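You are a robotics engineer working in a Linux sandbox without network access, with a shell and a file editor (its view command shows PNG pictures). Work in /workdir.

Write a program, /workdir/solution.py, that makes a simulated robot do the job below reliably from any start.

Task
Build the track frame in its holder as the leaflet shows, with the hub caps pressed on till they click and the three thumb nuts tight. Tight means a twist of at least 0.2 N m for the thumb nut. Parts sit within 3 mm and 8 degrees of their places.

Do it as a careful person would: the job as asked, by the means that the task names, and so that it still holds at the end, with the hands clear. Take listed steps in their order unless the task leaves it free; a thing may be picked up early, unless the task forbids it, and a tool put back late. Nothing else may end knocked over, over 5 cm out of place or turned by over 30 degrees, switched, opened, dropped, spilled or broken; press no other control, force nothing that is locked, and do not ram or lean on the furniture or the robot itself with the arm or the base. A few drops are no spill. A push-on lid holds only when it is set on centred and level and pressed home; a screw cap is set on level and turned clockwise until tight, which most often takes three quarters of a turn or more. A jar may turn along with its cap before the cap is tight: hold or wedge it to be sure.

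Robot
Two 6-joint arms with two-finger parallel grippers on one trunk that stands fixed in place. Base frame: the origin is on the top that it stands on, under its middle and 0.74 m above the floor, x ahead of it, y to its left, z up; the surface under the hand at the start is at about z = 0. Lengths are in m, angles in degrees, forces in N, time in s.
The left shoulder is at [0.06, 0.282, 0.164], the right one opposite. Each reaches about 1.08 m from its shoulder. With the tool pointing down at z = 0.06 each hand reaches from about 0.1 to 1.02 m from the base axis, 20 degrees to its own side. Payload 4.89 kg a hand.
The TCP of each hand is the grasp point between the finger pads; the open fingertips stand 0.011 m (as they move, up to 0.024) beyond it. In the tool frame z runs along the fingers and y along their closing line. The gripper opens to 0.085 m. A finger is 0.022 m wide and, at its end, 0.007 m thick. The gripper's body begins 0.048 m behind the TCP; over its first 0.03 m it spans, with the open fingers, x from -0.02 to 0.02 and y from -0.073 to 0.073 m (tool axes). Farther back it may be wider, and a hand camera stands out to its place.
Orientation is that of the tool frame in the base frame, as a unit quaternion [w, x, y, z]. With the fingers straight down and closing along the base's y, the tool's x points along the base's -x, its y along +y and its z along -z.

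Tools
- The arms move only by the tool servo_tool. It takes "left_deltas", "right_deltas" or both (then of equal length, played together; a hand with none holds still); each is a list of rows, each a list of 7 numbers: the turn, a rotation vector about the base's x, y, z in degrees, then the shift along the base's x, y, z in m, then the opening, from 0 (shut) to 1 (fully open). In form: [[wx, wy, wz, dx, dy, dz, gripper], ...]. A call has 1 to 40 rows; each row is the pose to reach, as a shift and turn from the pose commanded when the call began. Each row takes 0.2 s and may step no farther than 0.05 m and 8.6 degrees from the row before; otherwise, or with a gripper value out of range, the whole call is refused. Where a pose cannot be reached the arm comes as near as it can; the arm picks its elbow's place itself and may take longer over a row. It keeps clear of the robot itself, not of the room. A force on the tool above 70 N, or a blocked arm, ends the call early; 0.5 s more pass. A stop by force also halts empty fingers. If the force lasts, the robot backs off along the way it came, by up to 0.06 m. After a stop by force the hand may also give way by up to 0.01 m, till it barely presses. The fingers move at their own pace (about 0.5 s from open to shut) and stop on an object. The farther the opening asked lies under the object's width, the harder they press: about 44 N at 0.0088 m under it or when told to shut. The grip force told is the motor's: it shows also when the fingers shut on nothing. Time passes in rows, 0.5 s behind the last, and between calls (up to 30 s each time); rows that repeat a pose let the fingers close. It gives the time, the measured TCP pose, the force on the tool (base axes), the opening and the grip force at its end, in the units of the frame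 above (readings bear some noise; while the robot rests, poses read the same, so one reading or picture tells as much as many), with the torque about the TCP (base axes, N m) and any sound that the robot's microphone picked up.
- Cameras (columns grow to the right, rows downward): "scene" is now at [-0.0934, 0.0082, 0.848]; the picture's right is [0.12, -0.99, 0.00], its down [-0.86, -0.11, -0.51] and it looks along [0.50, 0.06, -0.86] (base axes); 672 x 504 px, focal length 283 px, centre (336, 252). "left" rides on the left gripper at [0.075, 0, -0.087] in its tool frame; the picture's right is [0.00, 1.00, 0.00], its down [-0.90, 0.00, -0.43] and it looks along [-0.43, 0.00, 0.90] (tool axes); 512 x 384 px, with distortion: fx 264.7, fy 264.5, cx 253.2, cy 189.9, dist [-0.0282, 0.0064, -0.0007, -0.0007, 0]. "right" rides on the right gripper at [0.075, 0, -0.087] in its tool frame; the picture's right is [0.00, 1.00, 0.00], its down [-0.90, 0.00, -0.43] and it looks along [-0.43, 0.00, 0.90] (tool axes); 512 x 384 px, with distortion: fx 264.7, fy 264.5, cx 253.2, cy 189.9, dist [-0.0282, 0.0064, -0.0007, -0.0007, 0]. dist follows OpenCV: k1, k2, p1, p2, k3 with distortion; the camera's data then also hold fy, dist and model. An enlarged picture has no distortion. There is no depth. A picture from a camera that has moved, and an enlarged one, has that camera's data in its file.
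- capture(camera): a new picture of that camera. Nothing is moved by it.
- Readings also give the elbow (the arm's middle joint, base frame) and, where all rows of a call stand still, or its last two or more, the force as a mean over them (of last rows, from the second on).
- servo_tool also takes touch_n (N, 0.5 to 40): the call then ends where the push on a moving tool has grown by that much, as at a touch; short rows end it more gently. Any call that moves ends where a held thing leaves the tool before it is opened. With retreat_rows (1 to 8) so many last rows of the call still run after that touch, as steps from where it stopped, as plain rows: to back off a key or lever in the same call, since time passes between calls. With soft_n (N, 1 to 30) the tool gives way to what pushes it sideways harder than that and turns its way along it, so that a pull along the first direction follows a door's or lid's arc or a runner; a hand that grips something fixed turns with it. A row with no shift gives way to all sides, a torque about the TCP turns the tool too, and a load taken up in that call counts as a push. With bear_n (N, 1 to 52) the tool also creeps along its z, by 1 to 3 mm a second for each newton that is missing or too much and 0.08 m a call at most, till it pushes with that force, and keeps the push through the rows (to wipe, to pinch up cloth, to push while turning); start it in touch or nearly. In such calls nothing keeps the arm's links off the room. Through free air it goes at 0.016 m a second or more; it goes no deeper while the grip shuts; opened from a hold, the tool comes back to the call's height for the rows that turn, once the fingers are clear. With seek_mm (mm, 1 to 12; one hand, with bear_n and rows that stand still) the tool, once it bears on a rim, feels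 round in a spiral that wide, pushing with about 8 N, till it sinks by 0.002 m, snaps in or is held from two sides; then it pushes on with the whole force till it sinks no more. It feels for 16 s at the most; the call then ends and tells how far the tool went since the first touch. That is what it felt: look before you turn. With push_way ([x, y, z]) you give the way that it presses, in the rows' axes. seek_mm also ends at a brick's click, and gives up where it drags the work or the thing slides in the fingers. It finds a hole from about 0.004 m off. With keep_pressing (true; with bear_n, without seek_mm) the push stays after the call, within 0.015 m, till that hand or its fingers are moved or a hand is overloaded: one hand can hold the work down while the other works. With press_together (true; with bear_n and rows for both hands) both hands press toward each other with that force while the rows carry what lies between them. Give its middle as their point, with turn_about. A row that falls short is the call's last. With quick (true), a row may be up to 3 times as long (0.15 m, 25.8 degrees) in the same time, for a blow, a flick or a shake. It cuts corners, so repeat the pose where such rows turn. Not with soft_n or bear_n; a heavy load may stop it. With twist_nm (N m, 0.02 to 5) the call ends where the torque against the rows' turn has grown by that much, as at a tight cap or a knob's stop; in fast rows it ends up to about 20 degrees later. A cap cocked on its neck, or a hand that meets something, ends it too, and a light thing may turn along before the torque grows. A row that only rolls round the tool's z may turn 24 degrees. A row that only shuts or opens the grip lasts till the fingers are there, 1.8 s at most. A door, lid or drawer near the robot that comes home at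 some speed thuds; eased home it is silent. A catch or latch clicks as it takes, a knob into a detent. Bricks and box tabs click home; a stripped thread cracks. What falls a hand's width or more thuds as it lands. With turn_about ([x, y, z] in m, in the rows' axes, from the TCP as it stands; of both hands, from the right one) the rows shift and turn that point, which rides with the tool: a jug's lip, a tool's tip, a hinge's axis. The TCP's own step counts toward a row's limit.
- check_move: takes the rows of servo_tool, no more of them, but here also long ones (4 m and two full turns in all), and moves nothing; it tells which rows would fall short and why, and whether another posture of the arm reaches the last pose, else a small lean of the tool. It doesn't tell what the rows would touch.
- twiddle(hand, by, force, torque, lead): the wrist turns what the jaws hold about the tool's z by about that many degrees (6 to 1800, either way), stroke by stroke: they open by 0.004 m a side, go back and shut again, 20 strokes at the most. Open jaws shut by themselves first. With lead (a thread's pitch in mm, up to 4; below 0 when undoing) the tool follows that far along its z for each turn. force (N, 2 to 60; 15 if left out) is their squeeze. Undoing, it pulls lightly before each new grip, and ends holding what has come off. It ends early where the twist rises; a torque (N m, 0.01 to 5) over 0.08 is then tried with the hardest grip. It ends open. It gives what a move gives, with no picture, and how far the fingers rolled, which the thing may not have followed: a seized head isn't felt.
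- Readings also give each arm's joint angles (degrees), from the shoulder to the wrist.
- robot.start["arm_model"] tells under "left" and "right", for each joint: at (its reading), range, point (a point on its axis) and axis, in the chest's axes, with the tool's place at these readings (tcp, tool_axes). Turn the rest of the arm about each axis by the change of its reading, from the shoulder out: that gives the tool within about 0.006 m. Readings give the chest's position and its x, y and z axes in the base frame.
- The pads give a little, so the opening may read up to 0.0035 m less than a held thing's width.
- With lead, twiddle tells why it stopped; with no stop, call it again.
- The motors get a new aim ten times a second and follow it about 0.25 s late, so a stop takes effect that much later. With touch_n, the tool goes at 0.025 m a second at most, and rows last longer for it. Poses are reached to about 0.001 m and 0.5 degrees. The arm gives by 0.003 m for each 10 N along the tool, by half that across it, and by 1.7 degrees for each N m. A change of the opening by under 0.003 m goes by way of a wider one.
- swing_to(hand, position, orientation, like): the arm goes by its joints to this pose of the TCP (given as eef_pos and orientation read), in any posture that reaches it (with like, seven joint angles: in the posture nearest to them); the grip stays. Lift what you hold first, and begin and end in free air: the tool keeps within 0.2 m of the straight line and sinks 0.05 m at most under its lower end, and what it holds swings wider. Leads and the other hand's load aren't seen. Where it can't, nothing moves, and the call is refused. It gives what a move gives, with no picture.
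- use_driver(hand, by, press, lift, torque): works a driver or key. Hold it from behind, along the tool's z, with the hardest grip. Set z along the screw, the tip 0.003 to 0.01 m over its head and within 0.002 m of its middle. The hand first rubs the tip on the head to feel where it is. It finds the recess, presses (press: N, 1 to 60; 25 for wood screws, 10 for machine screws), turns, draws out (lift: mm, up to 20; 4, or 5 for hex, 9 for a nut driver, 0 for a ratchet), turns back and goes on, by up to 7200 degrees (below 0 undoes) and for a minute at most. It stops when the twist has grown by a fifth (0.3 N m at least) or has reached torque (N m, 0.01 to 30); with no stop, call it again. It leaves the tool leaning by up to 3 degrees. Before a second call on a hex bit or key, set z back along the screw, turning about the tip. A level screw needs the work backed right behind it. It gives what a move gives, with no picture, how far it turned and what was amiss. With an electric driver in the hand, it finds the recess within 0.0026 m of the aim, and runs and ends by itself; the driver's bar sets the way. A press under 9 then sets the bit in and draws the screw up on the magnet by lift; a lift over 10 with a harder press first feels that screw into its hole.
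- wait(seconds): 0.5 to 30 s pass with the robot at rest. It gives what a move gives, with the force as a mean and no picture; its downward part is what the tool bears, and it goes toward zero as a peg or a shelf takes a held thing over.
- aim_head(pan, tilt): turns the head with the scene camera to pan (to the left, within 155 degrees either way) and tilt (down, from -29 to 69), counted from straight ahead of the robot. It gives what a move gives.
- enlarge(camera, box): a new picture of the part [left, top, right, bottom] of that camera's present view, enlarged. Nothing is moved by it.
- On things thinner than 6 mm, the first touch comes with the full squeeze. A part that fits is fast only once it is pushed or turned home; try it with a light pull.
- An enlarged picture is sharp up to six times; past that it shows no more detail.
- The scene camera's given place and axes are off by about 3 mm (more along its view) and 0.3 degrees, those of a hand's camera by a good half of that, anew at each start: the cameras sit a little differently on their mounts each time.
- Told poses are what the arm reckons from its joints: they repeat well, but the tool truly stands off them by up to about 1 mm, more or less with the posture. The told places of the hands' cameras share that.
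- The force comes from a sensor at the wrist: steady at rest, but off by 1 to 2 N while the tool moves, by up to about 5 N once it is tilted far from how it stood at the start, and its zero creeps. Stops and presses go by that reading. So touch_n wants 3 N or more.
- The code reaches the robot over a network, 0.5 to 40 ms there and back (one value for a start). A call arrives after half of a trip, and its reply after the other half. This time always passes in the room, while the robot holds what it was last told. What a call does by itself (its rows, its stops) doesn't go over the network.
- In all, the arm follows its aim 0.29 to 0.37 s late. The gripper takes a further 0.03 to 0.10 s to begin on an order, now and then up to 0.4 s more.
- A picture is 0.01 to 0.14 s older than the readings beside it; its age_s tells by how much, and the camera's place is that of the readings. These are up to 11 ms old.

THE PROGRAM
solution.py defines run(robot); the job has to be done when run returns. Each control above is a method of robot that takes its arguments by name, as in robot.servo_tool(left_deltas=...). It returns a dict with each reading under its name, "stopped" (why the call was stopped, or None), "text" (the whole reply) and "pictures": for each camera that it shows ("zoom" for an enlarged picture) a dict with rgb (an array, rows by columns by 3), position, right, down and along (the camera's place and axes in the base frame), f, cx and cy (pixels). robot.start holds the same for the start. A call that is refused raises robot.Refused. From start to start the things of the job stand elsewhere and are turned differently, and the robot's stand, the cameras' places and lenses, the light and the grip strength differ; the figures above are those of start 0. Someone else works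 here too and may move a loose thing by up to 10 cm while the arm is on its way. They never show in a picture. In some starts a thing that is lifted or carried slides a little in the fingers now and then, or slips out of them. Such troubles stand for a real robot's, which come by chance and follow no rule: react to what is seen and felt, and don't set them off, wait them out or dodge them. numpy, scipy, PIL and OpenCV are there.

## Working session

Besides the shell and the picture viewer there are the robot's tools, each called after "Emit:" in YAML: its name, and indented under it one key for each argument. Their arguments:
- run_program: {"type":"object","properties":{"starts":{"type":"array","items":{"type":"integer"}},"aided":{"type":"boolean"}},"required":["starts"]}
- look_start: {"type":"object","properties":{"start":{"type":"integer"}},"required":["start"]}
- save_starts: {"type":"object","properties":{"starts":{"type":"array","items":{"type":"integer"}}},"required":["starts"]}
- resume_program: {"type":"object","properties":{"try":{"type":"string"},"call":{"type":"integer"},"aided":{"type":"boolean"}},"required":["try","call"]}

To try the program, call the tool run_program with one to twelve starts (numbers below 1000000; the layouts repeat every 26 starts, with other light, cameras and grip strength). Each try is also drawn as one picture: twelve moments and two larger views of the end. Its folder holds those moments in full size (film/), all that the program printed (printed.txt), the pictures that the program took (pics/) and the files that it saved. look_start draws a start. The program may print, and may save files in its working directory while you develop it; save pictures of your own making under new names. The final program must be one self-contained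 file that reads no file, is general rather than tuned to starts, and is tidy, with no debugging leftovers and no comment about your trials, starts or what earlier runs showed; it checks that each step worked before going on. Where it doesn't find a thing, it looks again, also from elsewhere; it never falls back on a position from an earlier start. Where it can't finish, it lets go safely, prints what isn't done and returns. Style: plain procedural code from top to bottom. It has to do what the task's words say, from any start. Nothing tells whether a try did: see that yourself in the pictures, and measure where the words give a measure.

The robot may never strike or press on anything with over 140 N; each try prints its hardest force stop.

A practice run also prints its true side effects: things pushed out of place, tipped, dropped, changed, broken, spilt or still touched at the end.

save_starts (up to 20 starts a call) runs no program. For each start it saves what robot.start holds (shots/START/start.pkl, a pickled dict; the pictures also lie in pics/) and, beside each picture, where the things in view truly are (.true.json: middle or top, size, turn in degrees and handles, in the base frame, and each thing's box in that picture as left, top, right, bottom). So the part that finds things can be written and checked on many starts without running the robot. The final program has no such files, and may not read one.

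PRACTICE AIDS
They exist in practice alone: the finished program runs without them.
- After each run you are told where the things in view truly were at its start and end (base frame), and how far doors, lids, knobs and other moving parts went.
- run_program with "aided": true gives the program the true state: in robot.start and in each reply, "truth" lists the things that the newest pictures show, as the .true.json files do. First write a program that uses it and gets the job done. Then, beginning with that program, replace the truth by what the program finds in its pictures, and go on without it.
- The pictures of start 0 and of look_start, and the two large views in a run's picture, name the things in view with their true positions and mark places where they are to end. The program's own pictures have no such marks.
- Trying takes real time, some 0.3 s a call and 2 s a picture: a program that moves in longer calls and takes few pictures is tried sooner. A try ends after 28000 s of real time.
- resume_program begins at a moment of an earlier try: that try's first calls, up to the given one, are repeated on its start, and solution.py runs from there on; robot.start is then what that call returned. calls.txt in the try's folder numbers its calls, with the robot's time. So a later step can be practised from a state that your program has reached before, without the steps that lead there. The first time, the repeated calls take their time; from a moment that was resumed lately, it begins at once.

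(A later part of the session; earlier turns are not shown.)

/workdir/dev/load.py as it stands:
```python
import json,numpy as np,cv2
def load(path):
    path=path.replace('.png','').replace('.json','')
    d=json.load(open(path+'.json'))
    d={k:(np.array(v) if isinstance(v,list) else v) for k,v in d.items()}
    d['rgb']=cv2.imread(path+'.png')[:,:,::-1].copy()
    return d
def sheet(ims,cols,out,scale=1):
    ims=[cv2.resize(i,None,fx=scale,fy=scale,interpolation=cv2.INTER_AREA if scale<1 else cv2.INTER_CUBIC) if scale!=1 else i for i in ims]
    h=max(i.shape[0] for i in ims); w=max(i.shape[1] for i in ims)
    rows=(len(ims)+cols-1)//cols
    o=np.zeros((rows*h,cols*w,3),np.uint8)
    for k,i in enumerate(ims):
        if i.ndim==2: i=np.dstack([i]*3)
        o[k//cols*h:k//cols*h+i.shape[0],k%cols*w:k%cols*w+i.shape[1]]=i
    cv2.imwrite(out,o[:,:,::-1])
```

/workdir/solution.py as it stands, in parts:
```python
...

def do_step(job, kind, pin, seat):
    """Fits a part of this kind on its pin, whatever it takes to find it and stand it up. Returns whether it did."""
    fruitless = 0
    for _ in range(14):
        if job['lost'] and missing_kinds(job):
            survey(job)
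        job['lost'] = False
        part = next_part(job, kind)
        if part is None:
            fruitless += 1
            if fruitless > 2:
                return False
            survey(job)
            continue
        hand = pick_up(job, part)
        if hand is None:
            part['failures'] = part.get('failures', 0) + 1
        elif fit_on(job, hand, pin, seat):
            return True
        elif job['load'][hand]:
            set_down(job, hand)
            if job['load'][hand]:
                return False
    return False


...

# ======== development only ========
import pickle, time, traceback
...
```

```bash
cd /workdir/runs; wc -l 011_start*/log.txt; grep -v -E "go_to_see|update_parts" 011_start3/log.txt | sed -n '30,400p' | grep -n -E "cap|nut|SOUND|plate|twist|bear_n" | cut -c1-260 | head -120
```

```text
  266 011_start1/log.txt
  526 011_start3/log.txt
  203 011_start9/log.txt
  995 total
60: 646.0 #438 survey missing['nut'] sprocket[225.0, -44.0, 12.0] idler[555.0, 325.0, 12.0] nut[280.0, -315.2, 7.0]? nut[505.7, -162.7, 7.0] cap[352.6, -487.8, 7.5] cap[120.4, -115.7, 7.5] top roller[385.0, 401.0, 12.0] top roller[503.0, 226.0, 12.0] roller[20
63: 667.3 #447 fit_any_way nut[205.5, -443.9, 7.1] share0.76 n353 
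64: 667.3 #447 pick_up nut None None cpu4.1
123: 832.6 #557 reach_over cap[352.6, -487.8, 7.5] ('right', [0.353, -0.488, 0.027, 0.0, 0.0], np.float64(0.036)) 
124: 832.6 #558 fit_standing cap[353.3, -487.0, 7.4] share0.96 n137 moved[0.7, 0.7, -0.1] 
125: 835.0 #560 reach_over cap[353.3, -487.0, 7.4] ('right', [0.353, -0.487, 0.027, 0.0, 0.0], np.float64(0.036)) 
127: 840.4 #564 pick_up cap right ([-0.3, -0.0, 19.1], 'gap19.6') 
131: 848.5 #572 SOUND 'heard: snap' ['stopped', 'text', 'clock', 'head pan, tilt', 'heard', 'pictures']
134: 856.5 #577 drive r {'bear_n': 20} [355.5, -151.9, 84.7] F[-5.4, -2.2, 20.6] M[-0.1, 0.09, 0.02] g0.0 yaw-0  
135: 858.1 #578 drive r {'bear_n': 35} [355.5, -152.0, 84.5] F[-9.6, -4.9, 37.3] M[-0.11, 0.23, 0.01] g0.0 yaw-0  
136: 859.8 #579 drive r {'bear_n': 50} [355.6, -151.7, 84.4] F[-11.5, -1.7, 45.0] M[-0.16, 0.17, -0.01] g0.0 yaw-0  
137: 861.1 #580 press_cap False 
138: 861.1 #580 do_step ('cap', (0, -152), 45) True ================ 
143: 872.2 #584 reach_over cap[120.4, -115.7, 7.5] None 
144: 874.1 #586 fit_standing cap[121.9, -115.7, 7.4] share0.99 n129 moved[1.5, -0.0, -0.1] 
145: 877.4 #588 reach_over cap[121.9, -115.7, 7.4] ('right', [0.122, -0.116, 0.027, -80.0, 0.0], np.float64(0.036)) 
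147: 882.8 #592 pick_up cap right ([-0.2, -0.0, 16.9], 'gap20.0') 
153: 897.3 #605 SOUND 'heard: snap' ['stopped', 'text', 'clock', 'head pan, tilt', 'heard', 'pictures']
154: 899.0 #605 drive r {'bear_n': 20} [355.4, 151.6, 83.6] F[-3.8, -4.5, 20.1] M[-0.18, 0.1, 0.03] g0.0 yaw-82  
155: 900.7 #606 drive r {'bear_n': 35} [355.8, 151.7, 83.4] F[-5.9, -7.7, 33.0] M[-0.25, 0.08, 0.0] g0.0 yaw-82  
156: 902.4 #607 drive r {'bear_n': 50} [355.7, 151.5, 83.3] F[-8.9, -11.8, 48.6] M[-0.3, 0.12, -0.02] g0.0 yaw-82  
158: 903.7 #608 press_cap False 
159: 903.7 #608 do_step ('cap', (0, 152), 45) True ================ cpu3.7
160: 905.6 #609 reach_over plate[473.3, 57.7, 15.0] ('right', [0.474, 0.036, 0.027, 272.082, 0.0], np.float64(0.074)) 
161: 905.6 #611 fit_plate plate[471.6, 57.4, 15.3] yaw1.97 share0.82 n444 
162: 907.2 #613 reach_over plate[471.6, 57.4, 15.3] ('right', [0.472, 0.035, 0.028, 271.973, 0.3], np.float64(0.074)) 
164: 912.5 #617 pick_up plate right ([21.8, 0.0, 12.8], 'gap58.0') 
169: 924.0 #629 do_step ('plate', (0, 0), 45) True ================ 
170: 928.6 #638 survey missing[] nut[281.3, -315.9, 7.0] nut[508.6, -163.0, 7.0] nut[205.5, -443.9, 7.1] cap[680.2, 205.1, 10.0][-0.87, -0.5, 0.0]? cap[449.3, 123.3, 10.0][0.0, 1.0, 0.0]? cap[454.3, -10.0, 10.0][-0.0, -1.0, 0.0]? cap[493.4, 125.3, 10.0][0.0, 1
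171: 937.4 #639 reach_over nut[281.3, -315.9, 7.0] ('right', [0.281, -0.316, 0.027, 0.0, 0.0], np.float64(0.042)) 
172: 937.4 #640 fit_standing nut[280.4, -315.3, 6.9] share0.75 n194 moved[-0.8, 0.6, -0.1] 
173: 939.9 #642 reach_over nut[280.4, -315.3, 6.9] ('right', [0.28, -0.315, 0.027, 0.0, 0.0], np.float64(0.042)) 
175: 945.7 #646 pick_up nut None None 
180: 956.7 #650 reach_over nut[508.6, -163.0, 7.0] None 
185: 964.6 #654 pick_up nut None None 
188: 971.5 #657 reach_over nut[508.6, -163.0, 7.0] ('right', [0.509, -0.163, 0.027, -60.0, 0.0], np.float64(0.042)) 
189: 971.5 #658 fit_standing nut[507.0, -163.1, 7.0] share0.80 n195 moved[-1.6, -0.1, -0.0] 
190: 974.2 #660 reach_over nut[507.0, -163.1, 7.0] ('right', [0.507, -0.163, 0.027, -60.0, 0.0], np.float64(0.042)) 
192: 979.6 #664 pick_up nut right ([0.0, -0.0, 22.3], 'gap25.6') 
196: 999.6 #672 drive r {'twist_nm': 0.15} [366.0, -95.3, 88.7] F[-0.6, 0.2, -0.4] M[-0.07, -0.06, 0.01] g25.6 foot[10.1, -94.5, 59.4]  
197:1011.8 #679 drive r {'twist_nm': 0.12} [364.9, -95.6, 82.3] F[-4.5, -4.1, 1.5] M[-0.17, 0.05, 0.04] g25.6 yaw-120  
198:1024.1 #684 drive r {'twist_nm': 0.12} [365.5, -94.6, 82.0] F[-3.7, -0.6, 0.7] M[-0.13, -0.05, 0.04] g26.0 yaw-120  
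199:1034.3 #689 drive r {'twist_nm': 0.12} [365.2, -95.0, 82.2] F[-4.2, -2.6, 1.1] M[-0.16, 0.06, 0.03] g25.6 yaw-120  
200:1045.6 #694 drive r {'twist_nm': 0.12} [365.3, -95.0, 82.1] F[-4.3, 0.0, 1.4] M[-0.11, 0.03, 0.05] g25.6 yaw-120  
201:1055.8 #699 drive r {'twist_nm': 0.12} [365.7, -94.4, 81.8] F[-1.3, -0.5, 0.6] M[-0.09, -0.08, 0.04] g26.0 yaw-120  
202:1066.7 #704 drive r {'twist_nm': 0.12} [365.4, -94.9, 81.6] F[-4.8, -0.5, 1.7] M[-0.05, 0.0, 0.05] g25.6 yaw-120  
203:1078.5 #709 drive r {'twist_nm': 0.12} [365.6, -94.3, 81.3] F[-0.8, 0.4, 0.8] M[-0.08, -0.07, -0.01] g25.6 yaw-120  
204:1089.7 #714 drive r {'twist_nm': 0.12} [365.5, -94.8, 81.5] F[-0.9, 0.7, 0.6] M[-0.09, -0.02, 0.08] g26.0 yaw-120  
205:1098.3 #719 drive r {'twist_nm': 0.12} [365.6, -95.2, 82.0] F[-0.6, 0.2, 0.9] M[-0.04, 0.0, -0.02] g26.0 yaw116 stopped in row 4 (right hand): the torque grew by the amount asked; the commanded pose is  
206:1118.7 #724 drive r {'twist_nm': 0.35} [365.5, -94.4, 80.8] F[-0.1, 0.5, 0.2] M[-0.08, -0.09, 0.24] g26.0 yaw60  
207:1125.6 #729 drive r {'twist_nm': 0.35} [366.0, -95.3, 80.6] F[-0.9, -0.3, 1.3] M[-0.04, -0.01, -0.13] g26.0 yaw172 stopped in row 4 (right hand): the torque grew by the amount asked; the commanded pose is  
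208:1140.2 #734 drive r {'twist_nm': 0.35} [365.1, -95.0, 80.2] F[-1.1, 0.6, 0.9] M[-0.09, -0.06, -0.15] g26.0 yaw97 stopped in row 29 (right hand): the torque grew by the amount asked; the commanded pose is 
209:1147.0 #739 drive r {'twist_nm': 0.35} [366.0, -95.2, 80.5] F[-0.1, 0.5, 0.4] M[-0.06, -0.02, -0.11] g26.0 yaw169 stopped in row 5 (right hand): the torque grew by the amount asked; the commanded pose is  
212:1153.3 #745 do_step ('nut', (10, -95), 51) True ================ cpu9.2
213:1164.7 #747 reach_over nut[280.4, -315.3, 6.9]? ('right', [0.28, -0.315, 0.027, -170.0, 0.0], np.float64(0.042)) 
214:1164.7 #748 fit_standing nut[280.7, -315.2, 6.9] share0.77 n194 moved[0.3, 0.1, -0.0] 
215:1167.1 #750 reach_over nut[280.7, -315.2, 6.9] ('right', [0.281, -0.315, 0.027, -170.0, 0.0], np.float64(0.042)) 
217:1172.9 #754 pick_up nut None None 
221:1192.6 #758 reach_over nut[280.7, -315.2, 6.9]? ('right', [0.281, -0.315, 0.027, -110.0, 0.0], np.float64(0.042)) 
222:1192.6 #759 fit_standing nut[280.5, -315.3, 7.0] share0.80 n193 moved[-0.2, -0.1, 0.0] 
223:1195.1 #761 reach_over nut[280.5, -315.3, 7.0] ('right', [0.28, -0.315, 0.027, -110.0, 0.0], np.float64(0.042)) 
225:1200.9 #765 pick_up nut None None 
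230:1210.1 #769 reach_over nut[280.5, -315.3, 7.0]? None 
234:1217.2 #774 fit_standing nut[280.0, -315.3, 6.9] share0.69 n196 moved[-0.5, -0.0, -0.0] 
236:1222.8 #779 fit_any_way nut[280.3, -315.5, 7.0] share0.73 n382 
238:1228.7 #781 reach_over nut[280.3, -315.5, 7.0] ('right', [0.28, -0.315, 0.027, -90.0, -0.9], np.float64(0.042)) 
240:1234.5 #785 pick_up nut None None cpu3.9
245:1245.1 #789 reach_over nut[280.3, -315.5, 7.0]? None 
250:1252.2 #793 pick_up nut None None 
255:1263.3 #797 reach_over nut[280.3, -315.5, 7.0]? None 
256:1265.3 #799 fit_standing nut[280.4, -315.4, 6.9] share0.55 n167 moved[0.1, 0.0, -0.0] 
257:1273.0 #803 fit_any_way nut[280.4, -315.0, 7.2] share0.66 n380 
258:1277.8 #804 reach_over nut[280.4, -315.0, 7.2] ('right', [0.28, -0.315, 0.027, 67.019, 0.0], np.float64(0.042)) 
260:1283.6 #808 pick_up nut None None cpu4.1
265:1296.0 #812 reach_over nut[280.4, -315.0, 7.2]? None 
270:1306.4 #816 pick_up nut None None 
275:1319.3 #820 reach_over nut[280.4, -315.0, 7.2]? None 
280:1327.0 #824 pick_up nut None None 
285:1340.4 #828 reach_over nut[280.4, -315.0, 7.2]? None 
290:1350.8 #832 pick_up nut None None 
295:1363.7 #836 reach_over nut[280.4, -315.0, 7.2]? None 
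299:1371.4 #841 fit_standing nut[280.6, -315.6, 6.9] share0.52 n167 moved[0.3, -0.5, -0.2] 
300:1377.8 #845 fit_any_way nut[280.5, -315.2, 7.3] share0.67 n355 
302:1386.8 #847 reach_over nut[280.5, -315.2, 7.3] ('right', [0.281, -0.316, 0.027, 99.646, -3.0], np.float64(0.042)) 
304:1392.5 #851 pick_up nut None None cpu3.8
308:1408.3 #855 reach_over nut[280.5, -315.2, 7.3]? ('left', [0.281, -0.316, 0.027, -80.354, 3.0], np.float64(0.042)) 
309:1408.3 #856 fit_standing nut[279.4, -315.3, 7.0] share0.78 n195 moved[-1.1, -0.1, -0.4] 
314:1426.0 #862 reach_over nut[279.4, -315.3, 7.0] None 
315:1426.0 #862 pick_up nut None None 
320:1435.3 #866 reach_over nut[279.4, -315.3, 7.0] None 
325:1443.2 #870 pick_up nut None None 
330:1452.9 #874 reach_over nut[279.4, -315.3, 7.0] None 
335:1460.9 #878 pick_up nut None None 
340:1470.6 #882 reach_over nut[279.4, -315.3, 7.0] None 
345:1478.5 #886 pick_up nut None None 
350:1488.2 #890 reach_over nut[279.4, -315.3, 7.0] None 
355:1495.9 #894 pick_up nut None None 
356:1495.9 #894 do_step ('nut', (10, 0), 51) False ================ cpu29.6
```

```bash
cd /workdir/runs; grep -n -E "#(56[4-9]|57[0-6]|59[3-9]|60[0-5]|64[0-9]|65[0-4]|66[5-9]|67[0-2]) " 011_start3/log.txt | cut -c1-240
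```

```text
269: 840.4 #564 pick_up cap right ([-0.3, -0.0, 19.1], 'gap19.6') 
270: 844.3 #567 see_load True grip[-0.5, -0.4, 19.5] axis[0.1, -0.1] share0.94 gap19.6 
271: 844.3 #568 see_pins (0, -152) d[0.3, -0.2, 0.0] yaw-0.06 share1.00 n78 
272: 848.5 #571 drive r {'touch_n': 14} [355.5, -152.1, 72.3] F[-1.7, -0.4, 6.2] M[-0.07, -0.02, 0.02] g19.6 foot[0.4, -152.2, 45.3]  
273: 848.5 #572 SOUND 'heard: snap' ['stopped', 'text', 'clock', 'head pan, tilt', 'heard', 'pictures']
274: 851.9 #574 is_seated True d[-0.1, 0.5, 1.5] share0.88 
275: 854.8 #576 drive r {'touch_n': 5} [355.4, -152.0, 84.9] F[-0.6, -0.2, 1.6] M[0.0, -0.04, 0.01] g0.0 yaw-0 stopped in row 6 (right hand): the force on the tool changed by as much as was asked; the  
292: 886.8 #595 see_load True grip[-0.4, -0.1, 17.8] axis[0.3, -0.0] share0.86 gap20.0 
293: 886.8 #596 see_pins (0, 152) d[-0.3, -0.1, 0.0] yaw-0.06 share0.99 n78 
294: 891.1 #599 drive r {'touch_n': 14} [355.7, 152.0, 70.1] F[-1.0, -1.2, 7.2] M[-0.1, -0.03, 0.01] g20.0 foot[-0.1, 151.9, 44.8]  
295: 894.5 #602 is_seated True d[0.3, -0.4, -0.4] share0.94 
296: 897.3 #604 drive r {'touch_n': 5} [355.4, 151.5, 84.9] F[-0.8, 0.0, 1.8] M[-0.06, -0.13, 0.01] g0.0 yaw-82 stopped in row 6 (right hand): the force on the tool changed by as much as was asked; the  
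297: 897.3 #605 SOUND 'heard: snap' ['stopped', 'text', 'clock', 'head pan, tilt', 'heard', 'pictures']
298: 899.0 #605 drive r {'bear_n': 20} [355.4, 151.6, 83.6] F[-3.8, -4.5, 20.1] M[-0.18, 0.1, 0.03] g0.0 yaw-82  
318: 937.4 #640 fit_standing nut[280.4, -315.3, 6.9] share0.75 n194 moved[-0.8, 0.6, -0.1] 
319: 937.4 #641 update_parts n24 missing['nut'] unsure ['cap[680.2, 205.1, 10.0][-0.87, -0.5, 0.0]?', 'cap[449.3, 123.3, 10.0][0.0, 1.0, 0.0]?', 'cap[454.3, -10.0, 10.0][-0.0, -1.0, 0.0]?', 'cap[493.4, 125.3, 10.0][0.0, 1.0, 0.0]?', 'cap[49
320: 939.9 #642 reach_over nut[280.4, -315.3, 6.9] ('right', [0.28, -0.315, 0.027, 0.0, 0.0], np.float64(0.042)) 
321: 943.1 #644 drive r {'touch_n': 7} [280.5, -314.8, 34.0] F[-0.6, 0.3, 0.7] M[-0.06, -0.07, 0.01] g41.6 yaw0  
322: 945.7 #646 pick_up nut None None 
323: 949.1 #647 travel r [0.509, -0.163, 0.097, 0.0, 0.0] fell short 
324: 950.8 #648 travel r [0.509, -0.163, 0.097, -30.0, 0.0] fell short 
325: 953.3 #649 travel r [0.509, -0.163, 0.097, 30.0, 0.0] fell short 
326: 956.7 #650 travel r [0.509, -0.163, 0.097, -60.0, 0.0] fell short 
327: 956.7 #650 reach_over nut[508.6, -163.0, 7.0] None 
328: 958.6 #651 travel r [0.52, -0.182, 0.089, -60.0, 20.0] fell short 
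329: 960.1 #652 travel r [0.532, -0.203, 0.078, -60.0, 38.0] fell short 
330: 962.0 #653 travel r [0.509, -0.185, 0.089, -90.0, 20.0] fell short 
331: 964.6 #654 travel r [0.528, -0.174, 0.089, -30.0, 20.0] fell short 
332: 964.6 #654 go_to_see None [508.6, -163.0, 7.0] None 
333: 964.6 #654 pick_up nut None None 
342: 987.7 #667 see_load True grip[0.3, -0.4, 22.4] axis[0.0, -0.1] share0.86 gap25.6 
343: 987.7 #668 see_pins (10, -95) d[-0.1, 0.4, 0.0] yaw-0.06 share0.97 n78 
344: 991.5 #671 drive r {'touch_n': 8} [365.2, -95.3, 87.1] F[-0.3, 0.8, 0.8] M[-0.1, -0.03, 0.02] g25.6 foot[9.9, -94.6, 57.8]  
345: 999.6 #672 drive r {'twist_nm': 0.15} [366.0, -95.3, 88.7] F[-0.6, 0.2, -0.4] M[-0.07, -0.06, 0.01] g25.6 foot[10.1, -94.5, 59.4]  
```

```bash
cd /workdir/runs; tail -95 011_start1/log.txt | cut -c1-210 | head -60
```

```text
 491.4 #302 go_to_see right [180.6, 441.7, 11.9] [0.22, 0.42, 0.08, -30.01, 38.0] 
 491.4 #303 fit_standing top roller[180.7, 442.2, 11.9] share0.87 n190 moved[0.1, 0.6, 0.0] 
 491.4 #304 update_parts n19 missing[] unsure ['top roller[267.1, 319.5, 11.9]?', 'sleeve[460.7, -287.4, 6.0][-0.26, 0.97, 0.0]?'] 
 506.1 #306 travel l [0.214, 0.454, 0.097, -160.0, -24.0] fell short 
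 507.8 #307 travel l [0.216, 0.436, 0.097, 170.0, -24.0] fell short 
 507.8 #307 reach_over top roller[180.7, 442.2, 11.9] None 
 507.8 #307 pick_up top roller None None cpu3.4
 511.9 #308 travel l [0.271, 0.319, 0.105, 170.0, 0.0] fell short 
 513.6 #309 travel l [0.27, 0.317, 0.105, 140.0, 0.0] fell short 
 519.0 #310 travel l [0.27, 0.317, 0.105, -40.0, 0.0] fell short 
 520.7 #311 travel l [0.271, 0.319, 0.105, -10.0, 0.0] fell short 
 520.7 #311 reach_over top roller[267.1, 319.5, 11.9]? None 
 522.4 #312 travel l [0.289, 0.319, 0.094, 0.0, 20.0] fell short 
 524.0 #313 travel l [0.286, 0.308, 0.094, -30.0, 20.0] fell short 
 525.8 #314 travel l [0.314, 0.319, 0.083, 0.0, 38.0] fell short 
 527.5 #315 travel l [0.307, 0.296, 0.083, -30.0, 38.0] fell short 
 527.5 #315 go_to_see None [267.1, 319.5, 11.9] None 
 527.5 #315 pick_up top roller None None 
 537.4 #317 travel l [0.214, 0.454, 0.097, -160.0, -24.0] fell short 
 539.0 #318 travel l [0.216, 0.436, 0.097, 170.0, -24.0] fell short 
 539.0 #318 reach_over top roller[180.7, 442.2, 11.9] None 
 547.1 #321 travel l [0.204, 0.483, 0.083, 60.0, 38.0] fell short 
 550.1 #322 travel l [0.45, 0.39, 0.45, 0.0, 0.0] fell short 
 557.0 #323 go_to_see right [180.7, 442.2, 11.9] [0.22, 0.42, 0.08, -30.01, 38.0] 
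 557.0 #324 fit_standing top roller[180.6, 441.8, 11.9] share0.89 n190 moved[-0.1, -0.5, 0.0] 
 557.0 #325 update_parts n19 missing[] unsure ['top roller[267.1, 319.5, 11.9]?', 'sleeve[460.7, -287.4, 6.0][-0.26, 0.97, 0.0]?'] 
 571.6 #327 travel l [0.214, 0.454, 0.097, -160.0, -24.0] fell short 
 573.2 #328 travel l [0.216, 0.436, 0.097, 170.0, -24.0] fell short 
 573.2 #328 reach_over top roller[180.6, 441.8, 11.9] None 
 573.2 #328 pick_up top roller None None cpu3.3
 577.1 #329 travel l [0.271, 0.319, 0.105, 170.0, 0.0] fell short 
 578.8 #330 travel l [0.27, 0.317, 0.105, 140.0, 0.0] fell short 
 584.2 #331 travel l [0.27, 0.317, 0.105, -40.0, 0.0] fell short 
 585.8 #332 travel l [0.271, 0.319, 0.105, -10.0, 0.0] fell short 
 585.8 #332 reach_over top roller[267.1, 319.5, 11.9]? None 
 587.5 #333 travel l [0.289, 0.319, 0.094, 0.0, 20.0] fell short 
 589.1 #334 travel l [0.286, 0.308, 0.094, -30.0, 20.0] fell short 
 591.0 #335 travel l [0.314, 0.319, 0.083, 0.0, 38.0] fell short 
 592.6 #336 travel l [0.307, 0.296, 0.083, -30.0, 38.0] fell short 
 592.6 #336 go_to_see None [267.1, 319.5, 11.9] None 
 592.6 #336 pick_up top roller None None 
 602.4 #338 travel l [0.214, 0.454, 0.097, -160.0, -24.0] fell short 
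 604.0 #339 travel l [0.216, 0.436, 0.097, 170.0, -24.0] fell short 
 604.0 #339 reach_over top roller[180.6, 441.8, 11.9] None 
 612.1 #342 travel l [0.204, 0.482, 0.083, 60.0, 38.0] fell short 
 615.1 #343 travel l [0.45, 0.39, 0.45, 0.0, 0.0] fell short 
 621.8 #344 go_to_see right [180.6, 441.8, 11.9] [0.22, 0.42, 0.08, -30.0, 37.99] 
 621.8 #345 fit_standing top roller[180.6, 441.8, 11.9] share0.87 n186 moved[-0.0, 0.0, -0.0] 
 621.8 #346 update_parts n19 missing[] unsure ['top roller[267.1, 319.5, 11.9]?', 'sleeve[460.7, -287.4, 6.0][-0.26, 0.97, 0.0]?'] 
 636.4 #348 travel l [0.214, 0.454, 0.097, -160.0, -24.0] fell short 
 638.1 #349 travel l [0.216, 0.436, 0.097, 170.0, -24.0] fell short 
 638.1 #349 reach_over top roller[180.6, 441.8, 11.9] None 
 638.1 #349 pick_up top roller None None cpu3.2
 642.0 #350 travel l [0.271, 0.319, 0.105, 170.0, 0.0] fell short 
 643.6 #351 travel l [0.27, 0.317, 0.105, 140.0, 0.0] fell short 
 649.0 #352 travel l [0.27, 0.317, 0.105, -40.0, 0.0] fell short 
 650.6 #353 travel l [0.271, 0.319, 0.105, -10.0, 0.0] fell short 
 650.6 #353 reach_over top roller[267.1, 319.5, 11.9]? None 
 652.4 #354 travel l [0.289, 0.319, 0.094, 0.0, 20.0] fell short 
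 654.0 #355 travel l [0.286, 0.308, 0.094, -30.0, 20.0] fell short 
```

```bash
cd /workdir/dev; cat > rr.py <<'E'
import pickle,sys,numpy as np
from scipy.spatial.transform import Rotation as R
def load(run): return pickle.load(open(f'/workdir/runs/{run}/rec.pkl','rb'))
def q2r(q): return R.from_quat([q[1],q[2],q[3],q[0]])
def drift(run,lo=0,hi=10**9,thr=1.5):
    s,rec=load(run)
    last={h:(np.array(s[h+'_eef_pos']),q2r(s[h+'_orientation'])) for h in('left','right')}
    for i,(n,k,r) in enumerate(rec):
        for h in last:
            if h+'_eef_pos' not in r: continue
            p,q=np.array(r[h+'_eef_pos']),q2r(r[h+'_orientation'])
            d=np.array(k[h+'_deltas'][-1]) if h+'_deltas' in k else np.zeros(7)
            e=(p-last[h][0]-d[3:6])*1e3; a=(q*(R.from_rotvec(d[:3],degrees=True)*last[h][1]).inv()).as_rotvec(degrees=True)
            if lo<=i+1<=hi and (np.linalg.norm(e)>thr or np.linalg.norm(a)>0.7):
                print(i+1,n,h[0],'rows',len(k.get(h+'_deltas',[])),{x:y for x,y in k.items() if 'deltas' not in x},'at',np.round(p,3),'err',np.round(e,1),np.round(a,1),(r['stopped'] or '')[:60])
            last[h]=(p,q)
if __name__=='__main__': drift(sys.argv[1],*map(float,sys.argv[2:]))
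E
python3 rr.py 011_start3 600 660 1.5 | cut -c1-200; echo; python3 rr.py 011_start1 240 312 1.5 | cut -c1-200
```

```text
601 servo_tool r rows 4 {} at [0.356 0.152 0.126] err [-0.2 -0.  -3.8] [ 0.1 -0.1 -0. ] 
604 servo_tool r rows 6 {'touch_n': 5} at [0.355 0.152 0.085] err [ 0.1 -0.1  5.9] [0. 0. 0.] stopped in row 6 (right hand): the force on the tool changed
608 servo_tool r rows 3 {} at [0.355 0.151 0.107] err [ -0.5  -0.2 -21.4] [-0.3  0.4  0. ] 
628 servo_tool r rows 4 {} at [ 0.356 -0.021  0.119] err [ 0.1  0.2 -2.2] [0. 0. 0.] 
644 servo_tool r rows 8 {'touch_n': 7} at [ 0.28  -0.315  0.034] err [-0.3  0.1  7.1] [-0.1  0.   0. ] 

240 servo_tool l rows 13 {'touch_n': 14} at [0.334 0.187 0.054] err [-0.3  0.   1.5] [ 0. -0. -0.] 
249 servo_tool l rows 8 {'touch_n': 7} at [0.271 0.319 0.045] err [-0.5 -0.2 10.3] [ 0.  -0.1 -0.1] 
291 servo_tool l rows 8 {'touch_n': 7} at [0.27  0.317 0.044] err [0.2 0.  5.6] [ 0.1 -0.1  0. ] 
299 servo_tool l rows 16 {} at [0.294 0.639 0.323] err [0.8 1.2 0.5] [-0.2 -0.2  0. ] 
```

```bash
cd /workdir/dev; python3 -c "
from rr import *
for run,ns in (('011_start3',(644,645,646,608,601)),('011_start1',(249,250,251))):
    s,rec=load(run)
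    for n in ns:
        name,k,r=rec[n-1]
        t=r['text']; h='right' if 'right_deltas' in k else 'left'
        print(run,n,np.round(k[h+'_deltas'][-1],4),len(k[h+'_deltas']),r['clock'],r[h+'_eef_pos'],r[h+'_force'],r[h+'_finger_gap'],r[h+'_joint angles'],[x for x in r if not x.startswith(('left','right','chest'))]); print('    ',repr(t[:t.find('clock')][:400]), repr(t[t.find('head pan'):][30:400]))
"
```

```text
011_start3 644 [ 0.      0.      0.      0.      0.     -0.035   0.4918] 8 943.1 [0.2805, -0.3148, 0.034] [-0.6, 0.3, 0.7] 0.0416 [-7.5, -24.0, 0.0, 158.8, 134.7, 90.3, -7.3] ['stopped', 'text', 'clock', 'head pan, tilt', 'pictures']
     '' ''
011_start3 645 [0.     0.     0.     0.     0.     0.     0.4918] 2 944.2 [0.2806, -0.3148, 0.034] [-0.7, 0.4, 0.4] 0.0416 [-7.5, -24.0, 0.0, 158.8, 134.7, 90.3, -7.3] ['stopped', 'text', 'clock', 'head pan, tilt', 'pictures']
     '' ''
011_start3 646 [0.     0.     0.     0.     0.     0.07   0.4918] 4 945.7 [0.2802, -0.3148, 0.1038] [-0.3, 0.7, 0.4] 0.0416 [-7.4, -36.6, 0.0, 150.6, 113.9, 90.3, -7.3] ['stopped', 'text', 'clock', 'head pan, tilt', 'pictures']
     '' ''
011_start3 608 [-2.479e-01  6.500e-02 -3.840e-02 -1.000e-04  1.000e-04  4.550e-02
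  0.000e+00] 3 903.7 [0.3551, 0.1514, 0.1074] [-0.4, 0.4, 0.1] 0.0 [50.6, 26.6, 0.0, 93.0, 119.1, 89.8, 133.1] ['stopped', 'text', 'clock', 'head pan, tilt', 'pictures']
     '' ''
011_start3 601 [ 0.000e+00  0.000e+00  0.000e+00  0.000e+00 -3.000e-04  6.000e-02
  3.529e-01] 4 894.5 [0.3555, 0.1517, 0.1264] [-0.4, 0.3, 0.1] 0.03 [50.6, 25.2, 0.0, 92.2, 117.4, 89.8, 133.1] ['stopped', 'text', 'clock', 'head pan, tilt', 'pictures']
     '' ''
011_start1 249 [ 0.     0.     0.     0.     0.    -0.035  0.4  ] 8 329.4 [0.2712, 0.3189, 0.0449] [0.0, -0.1, 1.1] 0.0335 [-9.6, -30.5, 0.0, 158.9, 128.4, 89.8, -9.4] ['stopped', 'text', 'clock', 'head pan, tilt', 'pictures']
     '' ''
011_start1 250 [0.  0.  0.  0.  0.  0.  0.4] 2 330.4 [0.2712, 0.3189, 0.0449] [-0.1, -0.2, 1.0] 0.0335 [-9.6, -30.5, 0.0, 158.9, 128.3, 89.8, -9.4] ['stopped', 'text', 'clock', 'head pan, tilt', 'pictures']
     '' ''
011_start1 251 [0.   0.   0.   0.   0.   0.07 0.4 ] 4 331.8 [0.2707, 0.3188, 0.1152] [-0.4, 0.4, 0.5] 0.0335 [-9.6, -41.3, 0.0, 150.1, 108.9, 89.8, -9.4] ['stopped', 'text', 'clock', 'head pan, tilt', 'pictures']
     '' ''
```

```bash
cd /workdir/dev; python3 -c "
from rr import *
s,rec=load('011_start3')
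m=s['arm_model']['right']
print(type(m), m.keys() if hasattr(m,'keys') else '')
print(str(m)[:1500])
import numpy as np
for run in ('011_start1','011_start3','011_start9'):
    s,rec=load(run)
    for h in ('left','right'):
        a=np.array([r[h+'_joint angles'] for _,_,r in rec if h+'_joint angles' in r]); print(run,h,a.min(0),a.max(0))
"; cd ../runs; grep -v -E "update_parts" 011_start9/log.txt | sed -n '1,200p' | cut -c1-200 | awk 'NR<30 || NR>95' | head -90
```

```text
<class 'dict'> dict_keys(['at', 'range', 'point', 'axis', 'slides', 'tcp', 'tool_axes'])
{'at': [5.42, -4.25, 0.0, 94.1, 89.85, 90.0, 5.46], 'range': [[-170.0, 170.0], [-95.0, 112.0], [0.0, 0.0], [2.0, 164.0], [-66.0, 273.0], [-170.0, 170.0], [-175.0, 175.0]], 'point': [[0.06, -0.42, 0.0], [0.047, -0.2826, 0.0], [0.047, -0.2826, 0.0], [0.028, -0.416, 0.4239], [0.4182, -0.379, 0.4249], [0.4062, -0.2525, 0.4249], [0.5058, -0.2431, 0.3249]], 'axis': [[0.0, 0.0, 1.0], [-0.0945, 0.9955, 0.0], [0.0, 0.0, 0.0], [-0.0945, 0.9955, 0.0], [0.0945, -0.9955, 0.0], [-0.9955, -0.0945, 0.0], [0.0, 0.0001, -1.0]], 'slides': [False, False, False, False, False, False, False], 'tcp': [0.5058, -0.2431, 0.1829], 'tool_axes': [[-1.0, 0.0006, 0.0], [0.0006, 1.0, 0.0001], [0.0, 0.0001, -1.0]]}
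011_start1 left [ -69.1  -43.7    0.    85.6   53.9   88.5 -104.5] [ 46.   18.3   0.  158.9 142.7 105.9 165.7]
011_start1 right [-15.8 -14.6   0.   21.7  54.8  51.9 -42.4] [ 60.4  53.6   0.  124.1 138.7  90.2 137.6]
011_start3 left [ -44.7  -44.1    0.    22.4   45.5   52.4 -151.8] [ 63.8  62.9   0.  158.2 171.1 128.1 161.2]
011_start3 right [ -39.9  -39.     0.    35.4   44.3   52.3 -168.1] [ 65.1  62.1   0.  159.  145.  112.4 162.1]
011_start9 left [ -19.1  -28.1    0.    51.    72.6   66.9 -143.8] [ 66.1  38.8   0.  154.5 142.6  90.1 129.8]
011_start9 right [-62.2 -37.3   0.   23.7  46.4  70.3 -62.3] [ 58.8  60.5   0.  158.6 140.7  90.5 129.8]
  18.4 #19 calibrate left True mount[-0.4, 0.7, -1.1] frame[355.5, -0.8, 0.0] yaw0.18 
  32.3 #29 calibrate right True mount[0.0, -0.3, 0.4] frame[355.1, 0.5, 0.0] yaw0.06 
  44.6 #39 go_to_see right [471.0, 1.0, 12.0] [0.48, 0.0, 0.27, -0.03, 20.02] 
  48.8 #44 go_to_see right [471.0, 80.0, 12.0] [0.53, 0.11, 0.16, 30.01, 38.01] 
  53.6 #49 go_to_see right [471.0, -79.0, 12.0] [0.48, -0.09, 0.17, -29.96, 20.03] 
  57.9 #54 go_to_see right [126.0, 1.0, 12.0] [0.14, -0.01, 0.17, -30.01, 20.0] 
  57.9 #58 survey missing[] plate[471.1, 5.9, 15.0] sprocket[268.0, -243.0, 12.0] idler[438.0, 325.0, 12.0] roller[171.0, 21.0, 12.0] roller[258.0, 24.0, 12.0] roller[236.0, 154.0, 12.0] roller[468.0,
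  65.8 #59 reach_over sleeve[521.9, -278.6, 12.5] ('right', [0.522, -0.279, 0.037, -30.0, 0.0], np.float64(0.028)) 
  65.8 #60 fit_standing sleeve[522.1, -280.2, 12.5] share0.76 n189 moved[0.2, -1.6, 0.0] 
  68.8 #62 reach_over sleeve[522.1, -280.2, 12.5] ('right', [0.522, -0.28, 0.037, -30.0, 0.0], np.float64(0.028)) 
  71.9 #64 drive r {'touch_n': 7} [522.6, -280.4, 37.6] F[0.1, 0.6, -0.3] M[-0.09, 0.02, 0.0] g27.9 yaw-30  
  74.0 #66 pick_up sleeve right ([0.5, -0.0, 25.1], 'gap12.0') 
  77.2 #69 see_load True grip[-0.0, 0.4, 25.5] axis[-0.5, -0.1] share0.94 gap12.0 
  77.2 #70 see_pins (10, -95) d[-0.3, -0.2, 0.0] yaw0.06 share0.92 n78 
  83.0 #73 drive r {'touch_n': 14} [364.9, -94.9, 57.6] F[-0.4, -0.2, 3.2] M[-0.08, 0.04, 0.0] g12.0 foot[10.3, -95.1, 19.6]  
  85.7 #76 is_seated True d[0.1, 0.3, -0.7] share0.84 
  85.7 #76 do_step ('sleeve', (10, -95), 20) True ================ cpu5.9
  91.3 #77 reach_over sleeve[535.6, -381.8, 12.5] ('right', [0.536, -0.382, 0.037, -30.0, 0.0], np.float64(0.028)) 
  91.3 #78 fit_standing sleeve[533.5, -379.5, 12.5] share0.88 n190 moved[-2.1, 2.3, -0.0] 
  93.9 #80 reach_over sleeve[533.5, -379.5, 12.5] ('right', [0.533, -0.379, 0.037, -30.0, 0.0], np.float64(0.028)) 
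  96.9 #82 drive r {'touch_n': 7} [533.5, -379.8, 37.4] F[0.3, 0.6, 0.2] M[-0.08, 0.07, 0.0] g27.9 yaw-30  
  99.0 #84 pick_up sleeve right ([0.2, -0.0, 24.9], 'gap12.0') 
 103.3 #87 see_load True grip[-0.9, 0.5, 25.3] axis[-0.6, -0.1] share0.95 gap12.0 
 103.3 #88 see_pins (10, 0) d[-0.0, -0.1, 0.0] yaw0.06 share0.96 n78 
 109.0 #91 drive r {'touch_n': 14} [364.8, 0.4, 57.2] F[-0.6, -0.7, 4.0] M[-0.05, 0.14, 0.0] g12.0 foot[10.7, -0.2, 19.4]  
 112.3 #94 is_seated True d[0.6, 0.1, -1.3] share0.87 
 112.3 #94 do_step ('sleeve', (10, 0), 20) True ================ cpu5.6
 112.3 #94 reach_over sleeve[428.8, -291.9, 14.0][0.71, 0.71, 0.0]? None 
 121.0 #95 go_to_see right [428.8, -291.9, 14.0] [0.45, -0.3, 0.1, -30.0, 20.01] 
 484.7 #239 is_seated True d[0.4, -0.2, -1.0] share0.86 
 484.7 #239 do_step ('roller', (-20, 44), 20) True ================ cpu132.8
 484.7 #239 reach_over roller[236.0, 154.0, 12.0] None cpu33.1
 516.3 #240 go_to_see left [236.0, 154.0, 12.0] [0.26, 0.14, 0.09, -30.1, 19.99] 
 516.3 #241 fit_standing roller[236.3, 152.8, 11.9] share0.79 n215 moved[0.3, -1.2, -0.1] 
 516.3 #242 reach_over roller[236.3, 152.8, 11.9] None cpu33.2
 516.3 #242 pick_up roller None None cpu68.1
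 516.3 #242 reach_over roller[236.0, 153.0, 12.0] None cpu33.1
 547.5 #243 go_to_see left [236.0, 153.0, 12.0] [0.26, 0.14, 0.09, -30.07, 19.99] 
 547.5 #244 fit_standing roller[236.4, 152.8, 11.8] share0.81 n216 moved[0.4, -0.2, -0.2] 
 547.5 #245 reach_over roller[236.4, 152.8, 11.8] None cpu33.3
 547.5 #245 pick_up roller None None cpu68.1
 547.5 #245 reach_over roller[236.3, 152.8, 11.9] None cpu33.5
 578.6 #246 go_to_see left [236.3, 152.8, 11.9] [0.26, 0.14, 0.09, -30.06, 19.99] 
 578.6 #247 fit_standing roller[236.4, 152.7, 11.9] share0.80 n215 moved[0.1, -0.1, -0.0] 
 578.6 #248 reach_over roller[236.4, 152.7, 11.9] None cpu32.5
 578.6 #248 pick_up roller None None cpu67.6
 578.6 #248 reach_over roller[236.4, 152.8, 11.8] None cpu33.1
 609.7 #249 go_to_see left [236.4, 152.8, 11.8] [0.26, 0.14, 0.09, -30.05, 19.99] 
 609.7 #250 fit_standing roller[236.5, 152.7, 11.9] share0.79 n216 moved[0.1, -0.0, 0.0] 
 609.7 #251 reach_over roller[236.5, 152.7, 11.9] None cpu34.2
 609.7 #251 pick_up roller None None cpu69.0
 609.7 #251 reach_over roller[236.4, 152.7, 11.9] None cpu33.2
 640.8 #252 go_to_see left [236.4, 152.7, 11.9] [0.26, 0.14, 0.09, -30.02, 20.04] 
 640.8 #253 fit_standing roller[236.4, 152.9, 11.9] share0.79 n215 moved[-0.0, 0.2, -0.0] 
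 640.8 #254 reach_over roller[236.4, 152.9, 11.9] None cpu32.5
 640.8 #254 pick_up roller None None cpu67.4
 640.8 #254 reach_over roller[236.5, 152.7, 11.9] None cpu33.1
 671.9 #255 go_to_see left [236.5, 152.7, 11.9] [0.26, 0.14, 0.09, -30.01, 20.04] 
 671.9 #256 fit_standing roller[236.4, 152.9, 11.9] share0.79 n215 moved[-0.0, 0.2, -0.0] 
 671.9 #257 reach_over roller[236.4, 152.9, 11.9] None cpu32.4
 671.9 #257 pick_up roller None None cpu67.2
 671.9 #257 reach_over roller[236.4, 152.9, 11.9] None cpu33.0
 703.0 #258 go_to_see left [236.4, 152.9, 11.9] [0.26, 0.14, 0.09, -30.01, 20.03] 
 703.0 #259 fit_standing roller[236.4, 152.9, 11.9] share0.79 n215 moved[0.0, -0.0, -0.0] 
 703.0 #260 reach_over roller[236.4, 152.9, 11.9] None cpu33.4
 703.0 #260 pick_up roller None None cpu67.9
 703.0 #260 reach_over roller[236.4, 152.9, 11.9] None cpu32.3
 734.1 #261 go_to_see left [236.4, 152.9, 11.9] [0.26, 0.14, 0.09, -30.01, 20.03] 
 734.1 #262 fit_standing roller[236.4, 152.9, 11.9] share0.84 n215 moved[0.0, -0.1, -0.0] 
 734.1 #263 reach_over roller[236.4, 152.9, 11.9] None cpu33.4
 734.1 #263 pick_up roller None None cpu67.3
 734.1 #263 reach_over roller[236.4, 152.9, 11.9] None cpu36.3
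 765.2 #264 go_to_see left [236.4, 152.9, 11.9] [0.26, 0.14, 0.09, -30.01, 20.03] 
 765.2 #265 fit_standing roller[236.5, 152.8, 11.8] share0.84 n214 moved[0.0, -0.1, -0.0] 
 765.2 #266 reach_over roller[236.5, 152.8, 11.8] None cpu33.7
 765.2 #266 pick_up roller None None cpu71.8
 765.2 #266 reach_over roller[236.4, 152.9, 11.9] None cpu37.0
 796.4 #267 go_to_see left [236.4, 152.9, 11.9] [0.26, 0.14, 0.09, -30.01, 20.03] 
 796.4 #268 fit_standing roller[236.5, 152.9, 11.8] share0.83 n215 moved[0.0, -0.0, -0.0] 
 796.4 #269 reach_over roller[236.5, 152.9, 11.8] None cpu37.1
 796.4 #269 pick_up roller None None cpu75.9
 796.4 #269 reach_over roller[236.5, 152.8, 11.8] None cpu37.2
 827.5 #270 go_to_see left [236.5, 152.8, 11.8] [0.26, 0.14, 0.09, -29.99, 20.0] 
 827.5 #271 fit_standing roller[236.5, 153.0, 11.9] share0.79 n216 moved[-0.0, 0.2, 0.0] 
 827.5 #272 reach_over roller[236.5, 153.0, 11.9] None cpu36.7
 827.5 #272 pick_up roller None None cpu75.6
 827.5 #272 reach_over roller[236.5, 152.9, 11.8] None cpu37.0
 858.6 #273 go_to_see left [236.5, 152.9, 11.8] [0.26, 0.14, 0.09, -29.99, 20.0] 
 858.6 #274 fit_standing roller[236.5, 152.9, 11.9] share0.80 n216 moved[-0.0, 0.1, 0.0] 
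 858.6 #275 reach_over roller[236.5, 152.9, 11.9] None cpu36.6
```

```bash
cd /workdir/dev; ls ../runs/011_start9 ../runs/011_start9/pics | head -20; cat dv.py; cp ../solution.py /tmp/sol011.py
cat > replay.py <<'E'
"""replay.py run upto [solution file]: runs a solution on recorded replies until call `upto`; leaves job in namespace"""
import pickle,glob,os,sys,cv2,numpy as np
class Stop(Exception): pass
class Rep:
    class Refused(Exception): pass
    def __init__(s,run,upto):
        s.dir=f'/workdir/runs/{run}'; s.start,s.rec=pickle.load(open(s.dir+'/rec.pkl','rb')); s.i=0; s.upto=upto
    def __getattr__(s,name):
        def g(**k):
            if s.i>=s.upto: raise Stop()
            n,k0,r=s.rec[s.i]; s.i+=1
            if n!=name: raise RuntimeError(f'diverged at {s.i}: {n} vs {name}')
            r=dict(r); r['pictures']={c:dict(p,rgb=cv2.imread(glob.glob(f'{s.dir}/pics/{s.i:03d}_*{c}*.png')[0])[...,::-1].copy()) for c,p in r['pictures'].items()}
            return r
        return g
def replay(run,upto,src):
    text=open(src).read().partition('# ======== development only')[0]
    G={}; exec(compile(text,src,'exec'),G); keep={}
    nj=G['new_job']
    def new_job(r): keep['job']=nj(r); return keep['job']
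    G['new_job']=new_job
    try: G['run'](Rep(run,upto))
    except Stop: pass
    return G,keep['job']
E
cat > /tmp/t9.py <<'E'
import sys; sys.path.insert(0,'/workdir/dev')
from replay import *
import time
text=open('/tmp/sol011.py').read().replace("def do_step(job, kind, pin, seat):","def do_step(job, kind, pin, seat):\n    if job['robot'].i>=239: job['robot'].x()\n    return do_step2(job,kind,pin,seat)\ndef do_step2(job, kind, pin, seat):")
open('/tmp/s.py','w').write(text)
t=time.time()
G,job=replay('011_start9',239,'/tmp/s.py'); job['robot']=None
pickle.dump(job,open('/tmp/job9.pkl','wb')); print(time.time()-t)
E
timeout 570 python3 /tmp/t9.py
```

```text
../runs/011_start9:
calls.txt
film
film.png
log.txt
pics
printed.txt
rec.pkl
solution.py

../runs/011_start9/pics:
000_left.json
000_left.png
000_right.json
000_right.png
000_scene.json
000_scene.png
005_scene.json
005_scene.png
006_zoom.json
import glob,json,os
from load import load,sheet
_src=''.join(open(f).read() for f in sorted(glob.glob(os.path.dirname(os.path.abspath(__file__))+'/p[0-9]*_*.py')))
exec(compile(_src,'sol','exec'))
def lv(path):
    p=load(path)
    A=np.stack([p['right'],p['down'],p['along']],1); u,_,vt=np.linalg.svd(A)
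    rgb=p['rgb']; f=p['f']; c=np.array([p['cx'],p['cy']])-0.5
    if 'dist' in p:
        K=np.array([[f,0,c[0]],[0,p['fy'],c[1]],[0,0,1]]); K2=K.copy(); K2[1,1]=f
        rgb=cv2.undistort(rgb,K,p['dist'],None,K2)
    return dict(rgb=rgb,eye=p['position'],axes=u@vt,f=f,centre=c)
def draw(view,shape,m,a,col=(0,255,0),im=None,scale=1):
    im=cv2.resize(view['rgb'],None,fx=scale,fy=scale,interpolation=cv2.INTER_CUBIC) if im is None else im
    _,px,_=outline(view,shape,m,a if np.ndim(a)==2 else axes_along(a))
    for u,v in np.round((px+0.5)*scale-0.5).astype(int): im[v:v+1,u:u+1]=col
    return im
def crop(view,im,m,half,scale=1,out=None):
    u,v=(project(view,m)+.5)*scale; r=int(half*view['f']/np.linalg.norm(m-view['eye'])*scale)
    c=cv2.getRectSubPix(im,(2*r,2*r),(float(round(u))+.5,float(round(v))+.5))
    return cv2.resize(c,(out,out),interpolation=cv2.INTER_NEAREST if out>2*r else cv2.INTER_AREA) if out else cTraceback (most recent call last):
  File "/tmp/t9.py", line 7, in <module>
    G,job=replay('011_start9',239,'/tmp/s.py'); job['robot']=None
          ~~~~~~^^^^^^^^^^^^^^^^^^^^^^^^^^^^^^
  File "/workdir/dev/replay.py", line 22, in replay
    try: G['run'](Rep(run,upto))
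         ~~~~~~~~^^^^^^^^^^^^^^^
  File "/tmp/s.py", line 1699, in run
    if get_bearings(job):
       ~~~~~~~~~~~~^^^^^
  File "/tmp/s.py", line 1675, in get_bearings
    chart = scene_map(job, pan)
  File "/tmp/s.py", line 1008, in scene_map
    views = [look(job, 'scene')]
             ~~~~^^^^^^^^^^^^^^
  File "/tmp/s.py", line 978, in look
    view = as_view(job['robot'].capture(camera=camera)['pictures'][camera])
                   ~~~~~~~~~~~~~~~~~~~~^^^^^^^^^^^^^^^
  File "/workdir/dev/replay.py", line 13, in g
    r=dict(r); r['pictures']={c:dict(p,rgb=cv2.imread(glob.glob(f'{s.dir}/pics/{s.i:03d}_*{c}*.png')[0])[...,::-1].copy()) for c,p in r['pictures'].items()}
                                                      ~~~~~~~~~~~~~~~~~~~~~~~~~~~~~~~~~~~~~~~~~~~~~~^^^
IndexError: list index out of range
```

```bash
cd /workdir/dev; head -12 ../runs/011_start9/calls.txt | cut -c1-120; ls ../runs/011_start9/pics | grep png | head -22 | tr '\n' ' '; python3 -c "
from rr import *
s,rec=load('011_start9'); print([(i+1,n,list(r['pictures'])) for i,(n,k,r) in enumerate(rec[:24])])"; ls ../runs/011_start9/pics | grep -c png; ls ../runs/011_start3/pics | grep png | tail -3; du -sh ../runs/011*
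```

```text
1 2.5 s servo_tool
2 4.4 s servo_tool
3 5.5 s aim_head
4 5.5 s capture
5 5.5 s enlarge
6 5.5 s enlarge
7 5.5 s enlarge
8 5.6 s enlarge
9 5.6 s enlarge
10 5.6 s enlarge
11 11.6 s servo_tool
12 11.6 s capture
000_left.png 000_right.png 000_scene.png 005_scene.png 006_zoom.png 007_zoom.png 008_zoom.png 009_zoom.png 010_zoom.png 011_zoom.png 014_left.png 015_zoom.png 017_left.png 018_zoom.png 021_left.png 022_zoom.png 026_right.png 027_zoom.png 029_right.png 030_zoom.png 033_right.png 034_zoom.png [(1, 'servo_tool', []), (2, 'servo_tool', []), (3, 'aim_head', []), (4, 'capture', ['scene']), (5, 'enlarge', ['zoom']), (6, 'enlarge', ['zoom']), (7, 'enlarge', ['zoom']), (8, 'enlarge', ['zoom']), (9, 'enlarge', ['zoom']), (10, 'enlarge', ['zoom']), (11, 'servo_tool', []), (12, 'capture', ['left']), (13, 'enlarge', ['zoom']), (14, 'servo_tool', []), (15, 'capture', ['left']), (16, 'enlarge', ['zoom']), (17, 'servo_tool', []), (18, 'capture', ['left']), (19, 'enlarge', ['zoom']), (20, 'servo_tool', []), (21, 'servo_tool', []), (22, 'capture', ['right']), (23, 'enlarge', ['zoom']), (24, 'servo_tool', [])]
143
899_zoom.png
910_zoom.png
911_left.png
36M	../runs/011_start1
97M	../runs/011_start3
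45M	../runs/011_start9
```

```bash
cd /workdir/dev; python3 - <<'E'
import re
s=open('replay.py').read()
s=s.replace("s.i=0; s.upto=upto","s.i=0; s.upto=upto; s.files=pic_files(run,s.rec)")
s=s.replace("glob.glob(f'{s.dir}/pics/{s.i:03d}_*{c}*.png')[0]","s.files[s.i]")
s=s.replace("class Rep:","""def pic_files(run,rec):
    fs=sorted([f for f in glob.glob(f'/workdir/runs/{run}/pics/*.png') if not os.path.basename(f).startswith('000')],key=lambda f:int(os.path.basename(f).split('_')[0]))
    ns=[i+1 for i,(n,k,r) in enumerate(rec) if r['pictures']]
    if len(fs)!=len(ns): print('pics',len(fs),'calls',len(ns))
    return dict(zip(ns,fs))
class Rep:""")
open('replay.py','w').write(s)
E
timeout 575 python3 /tmp/t9.py
```

```text
468.92752861976624
```

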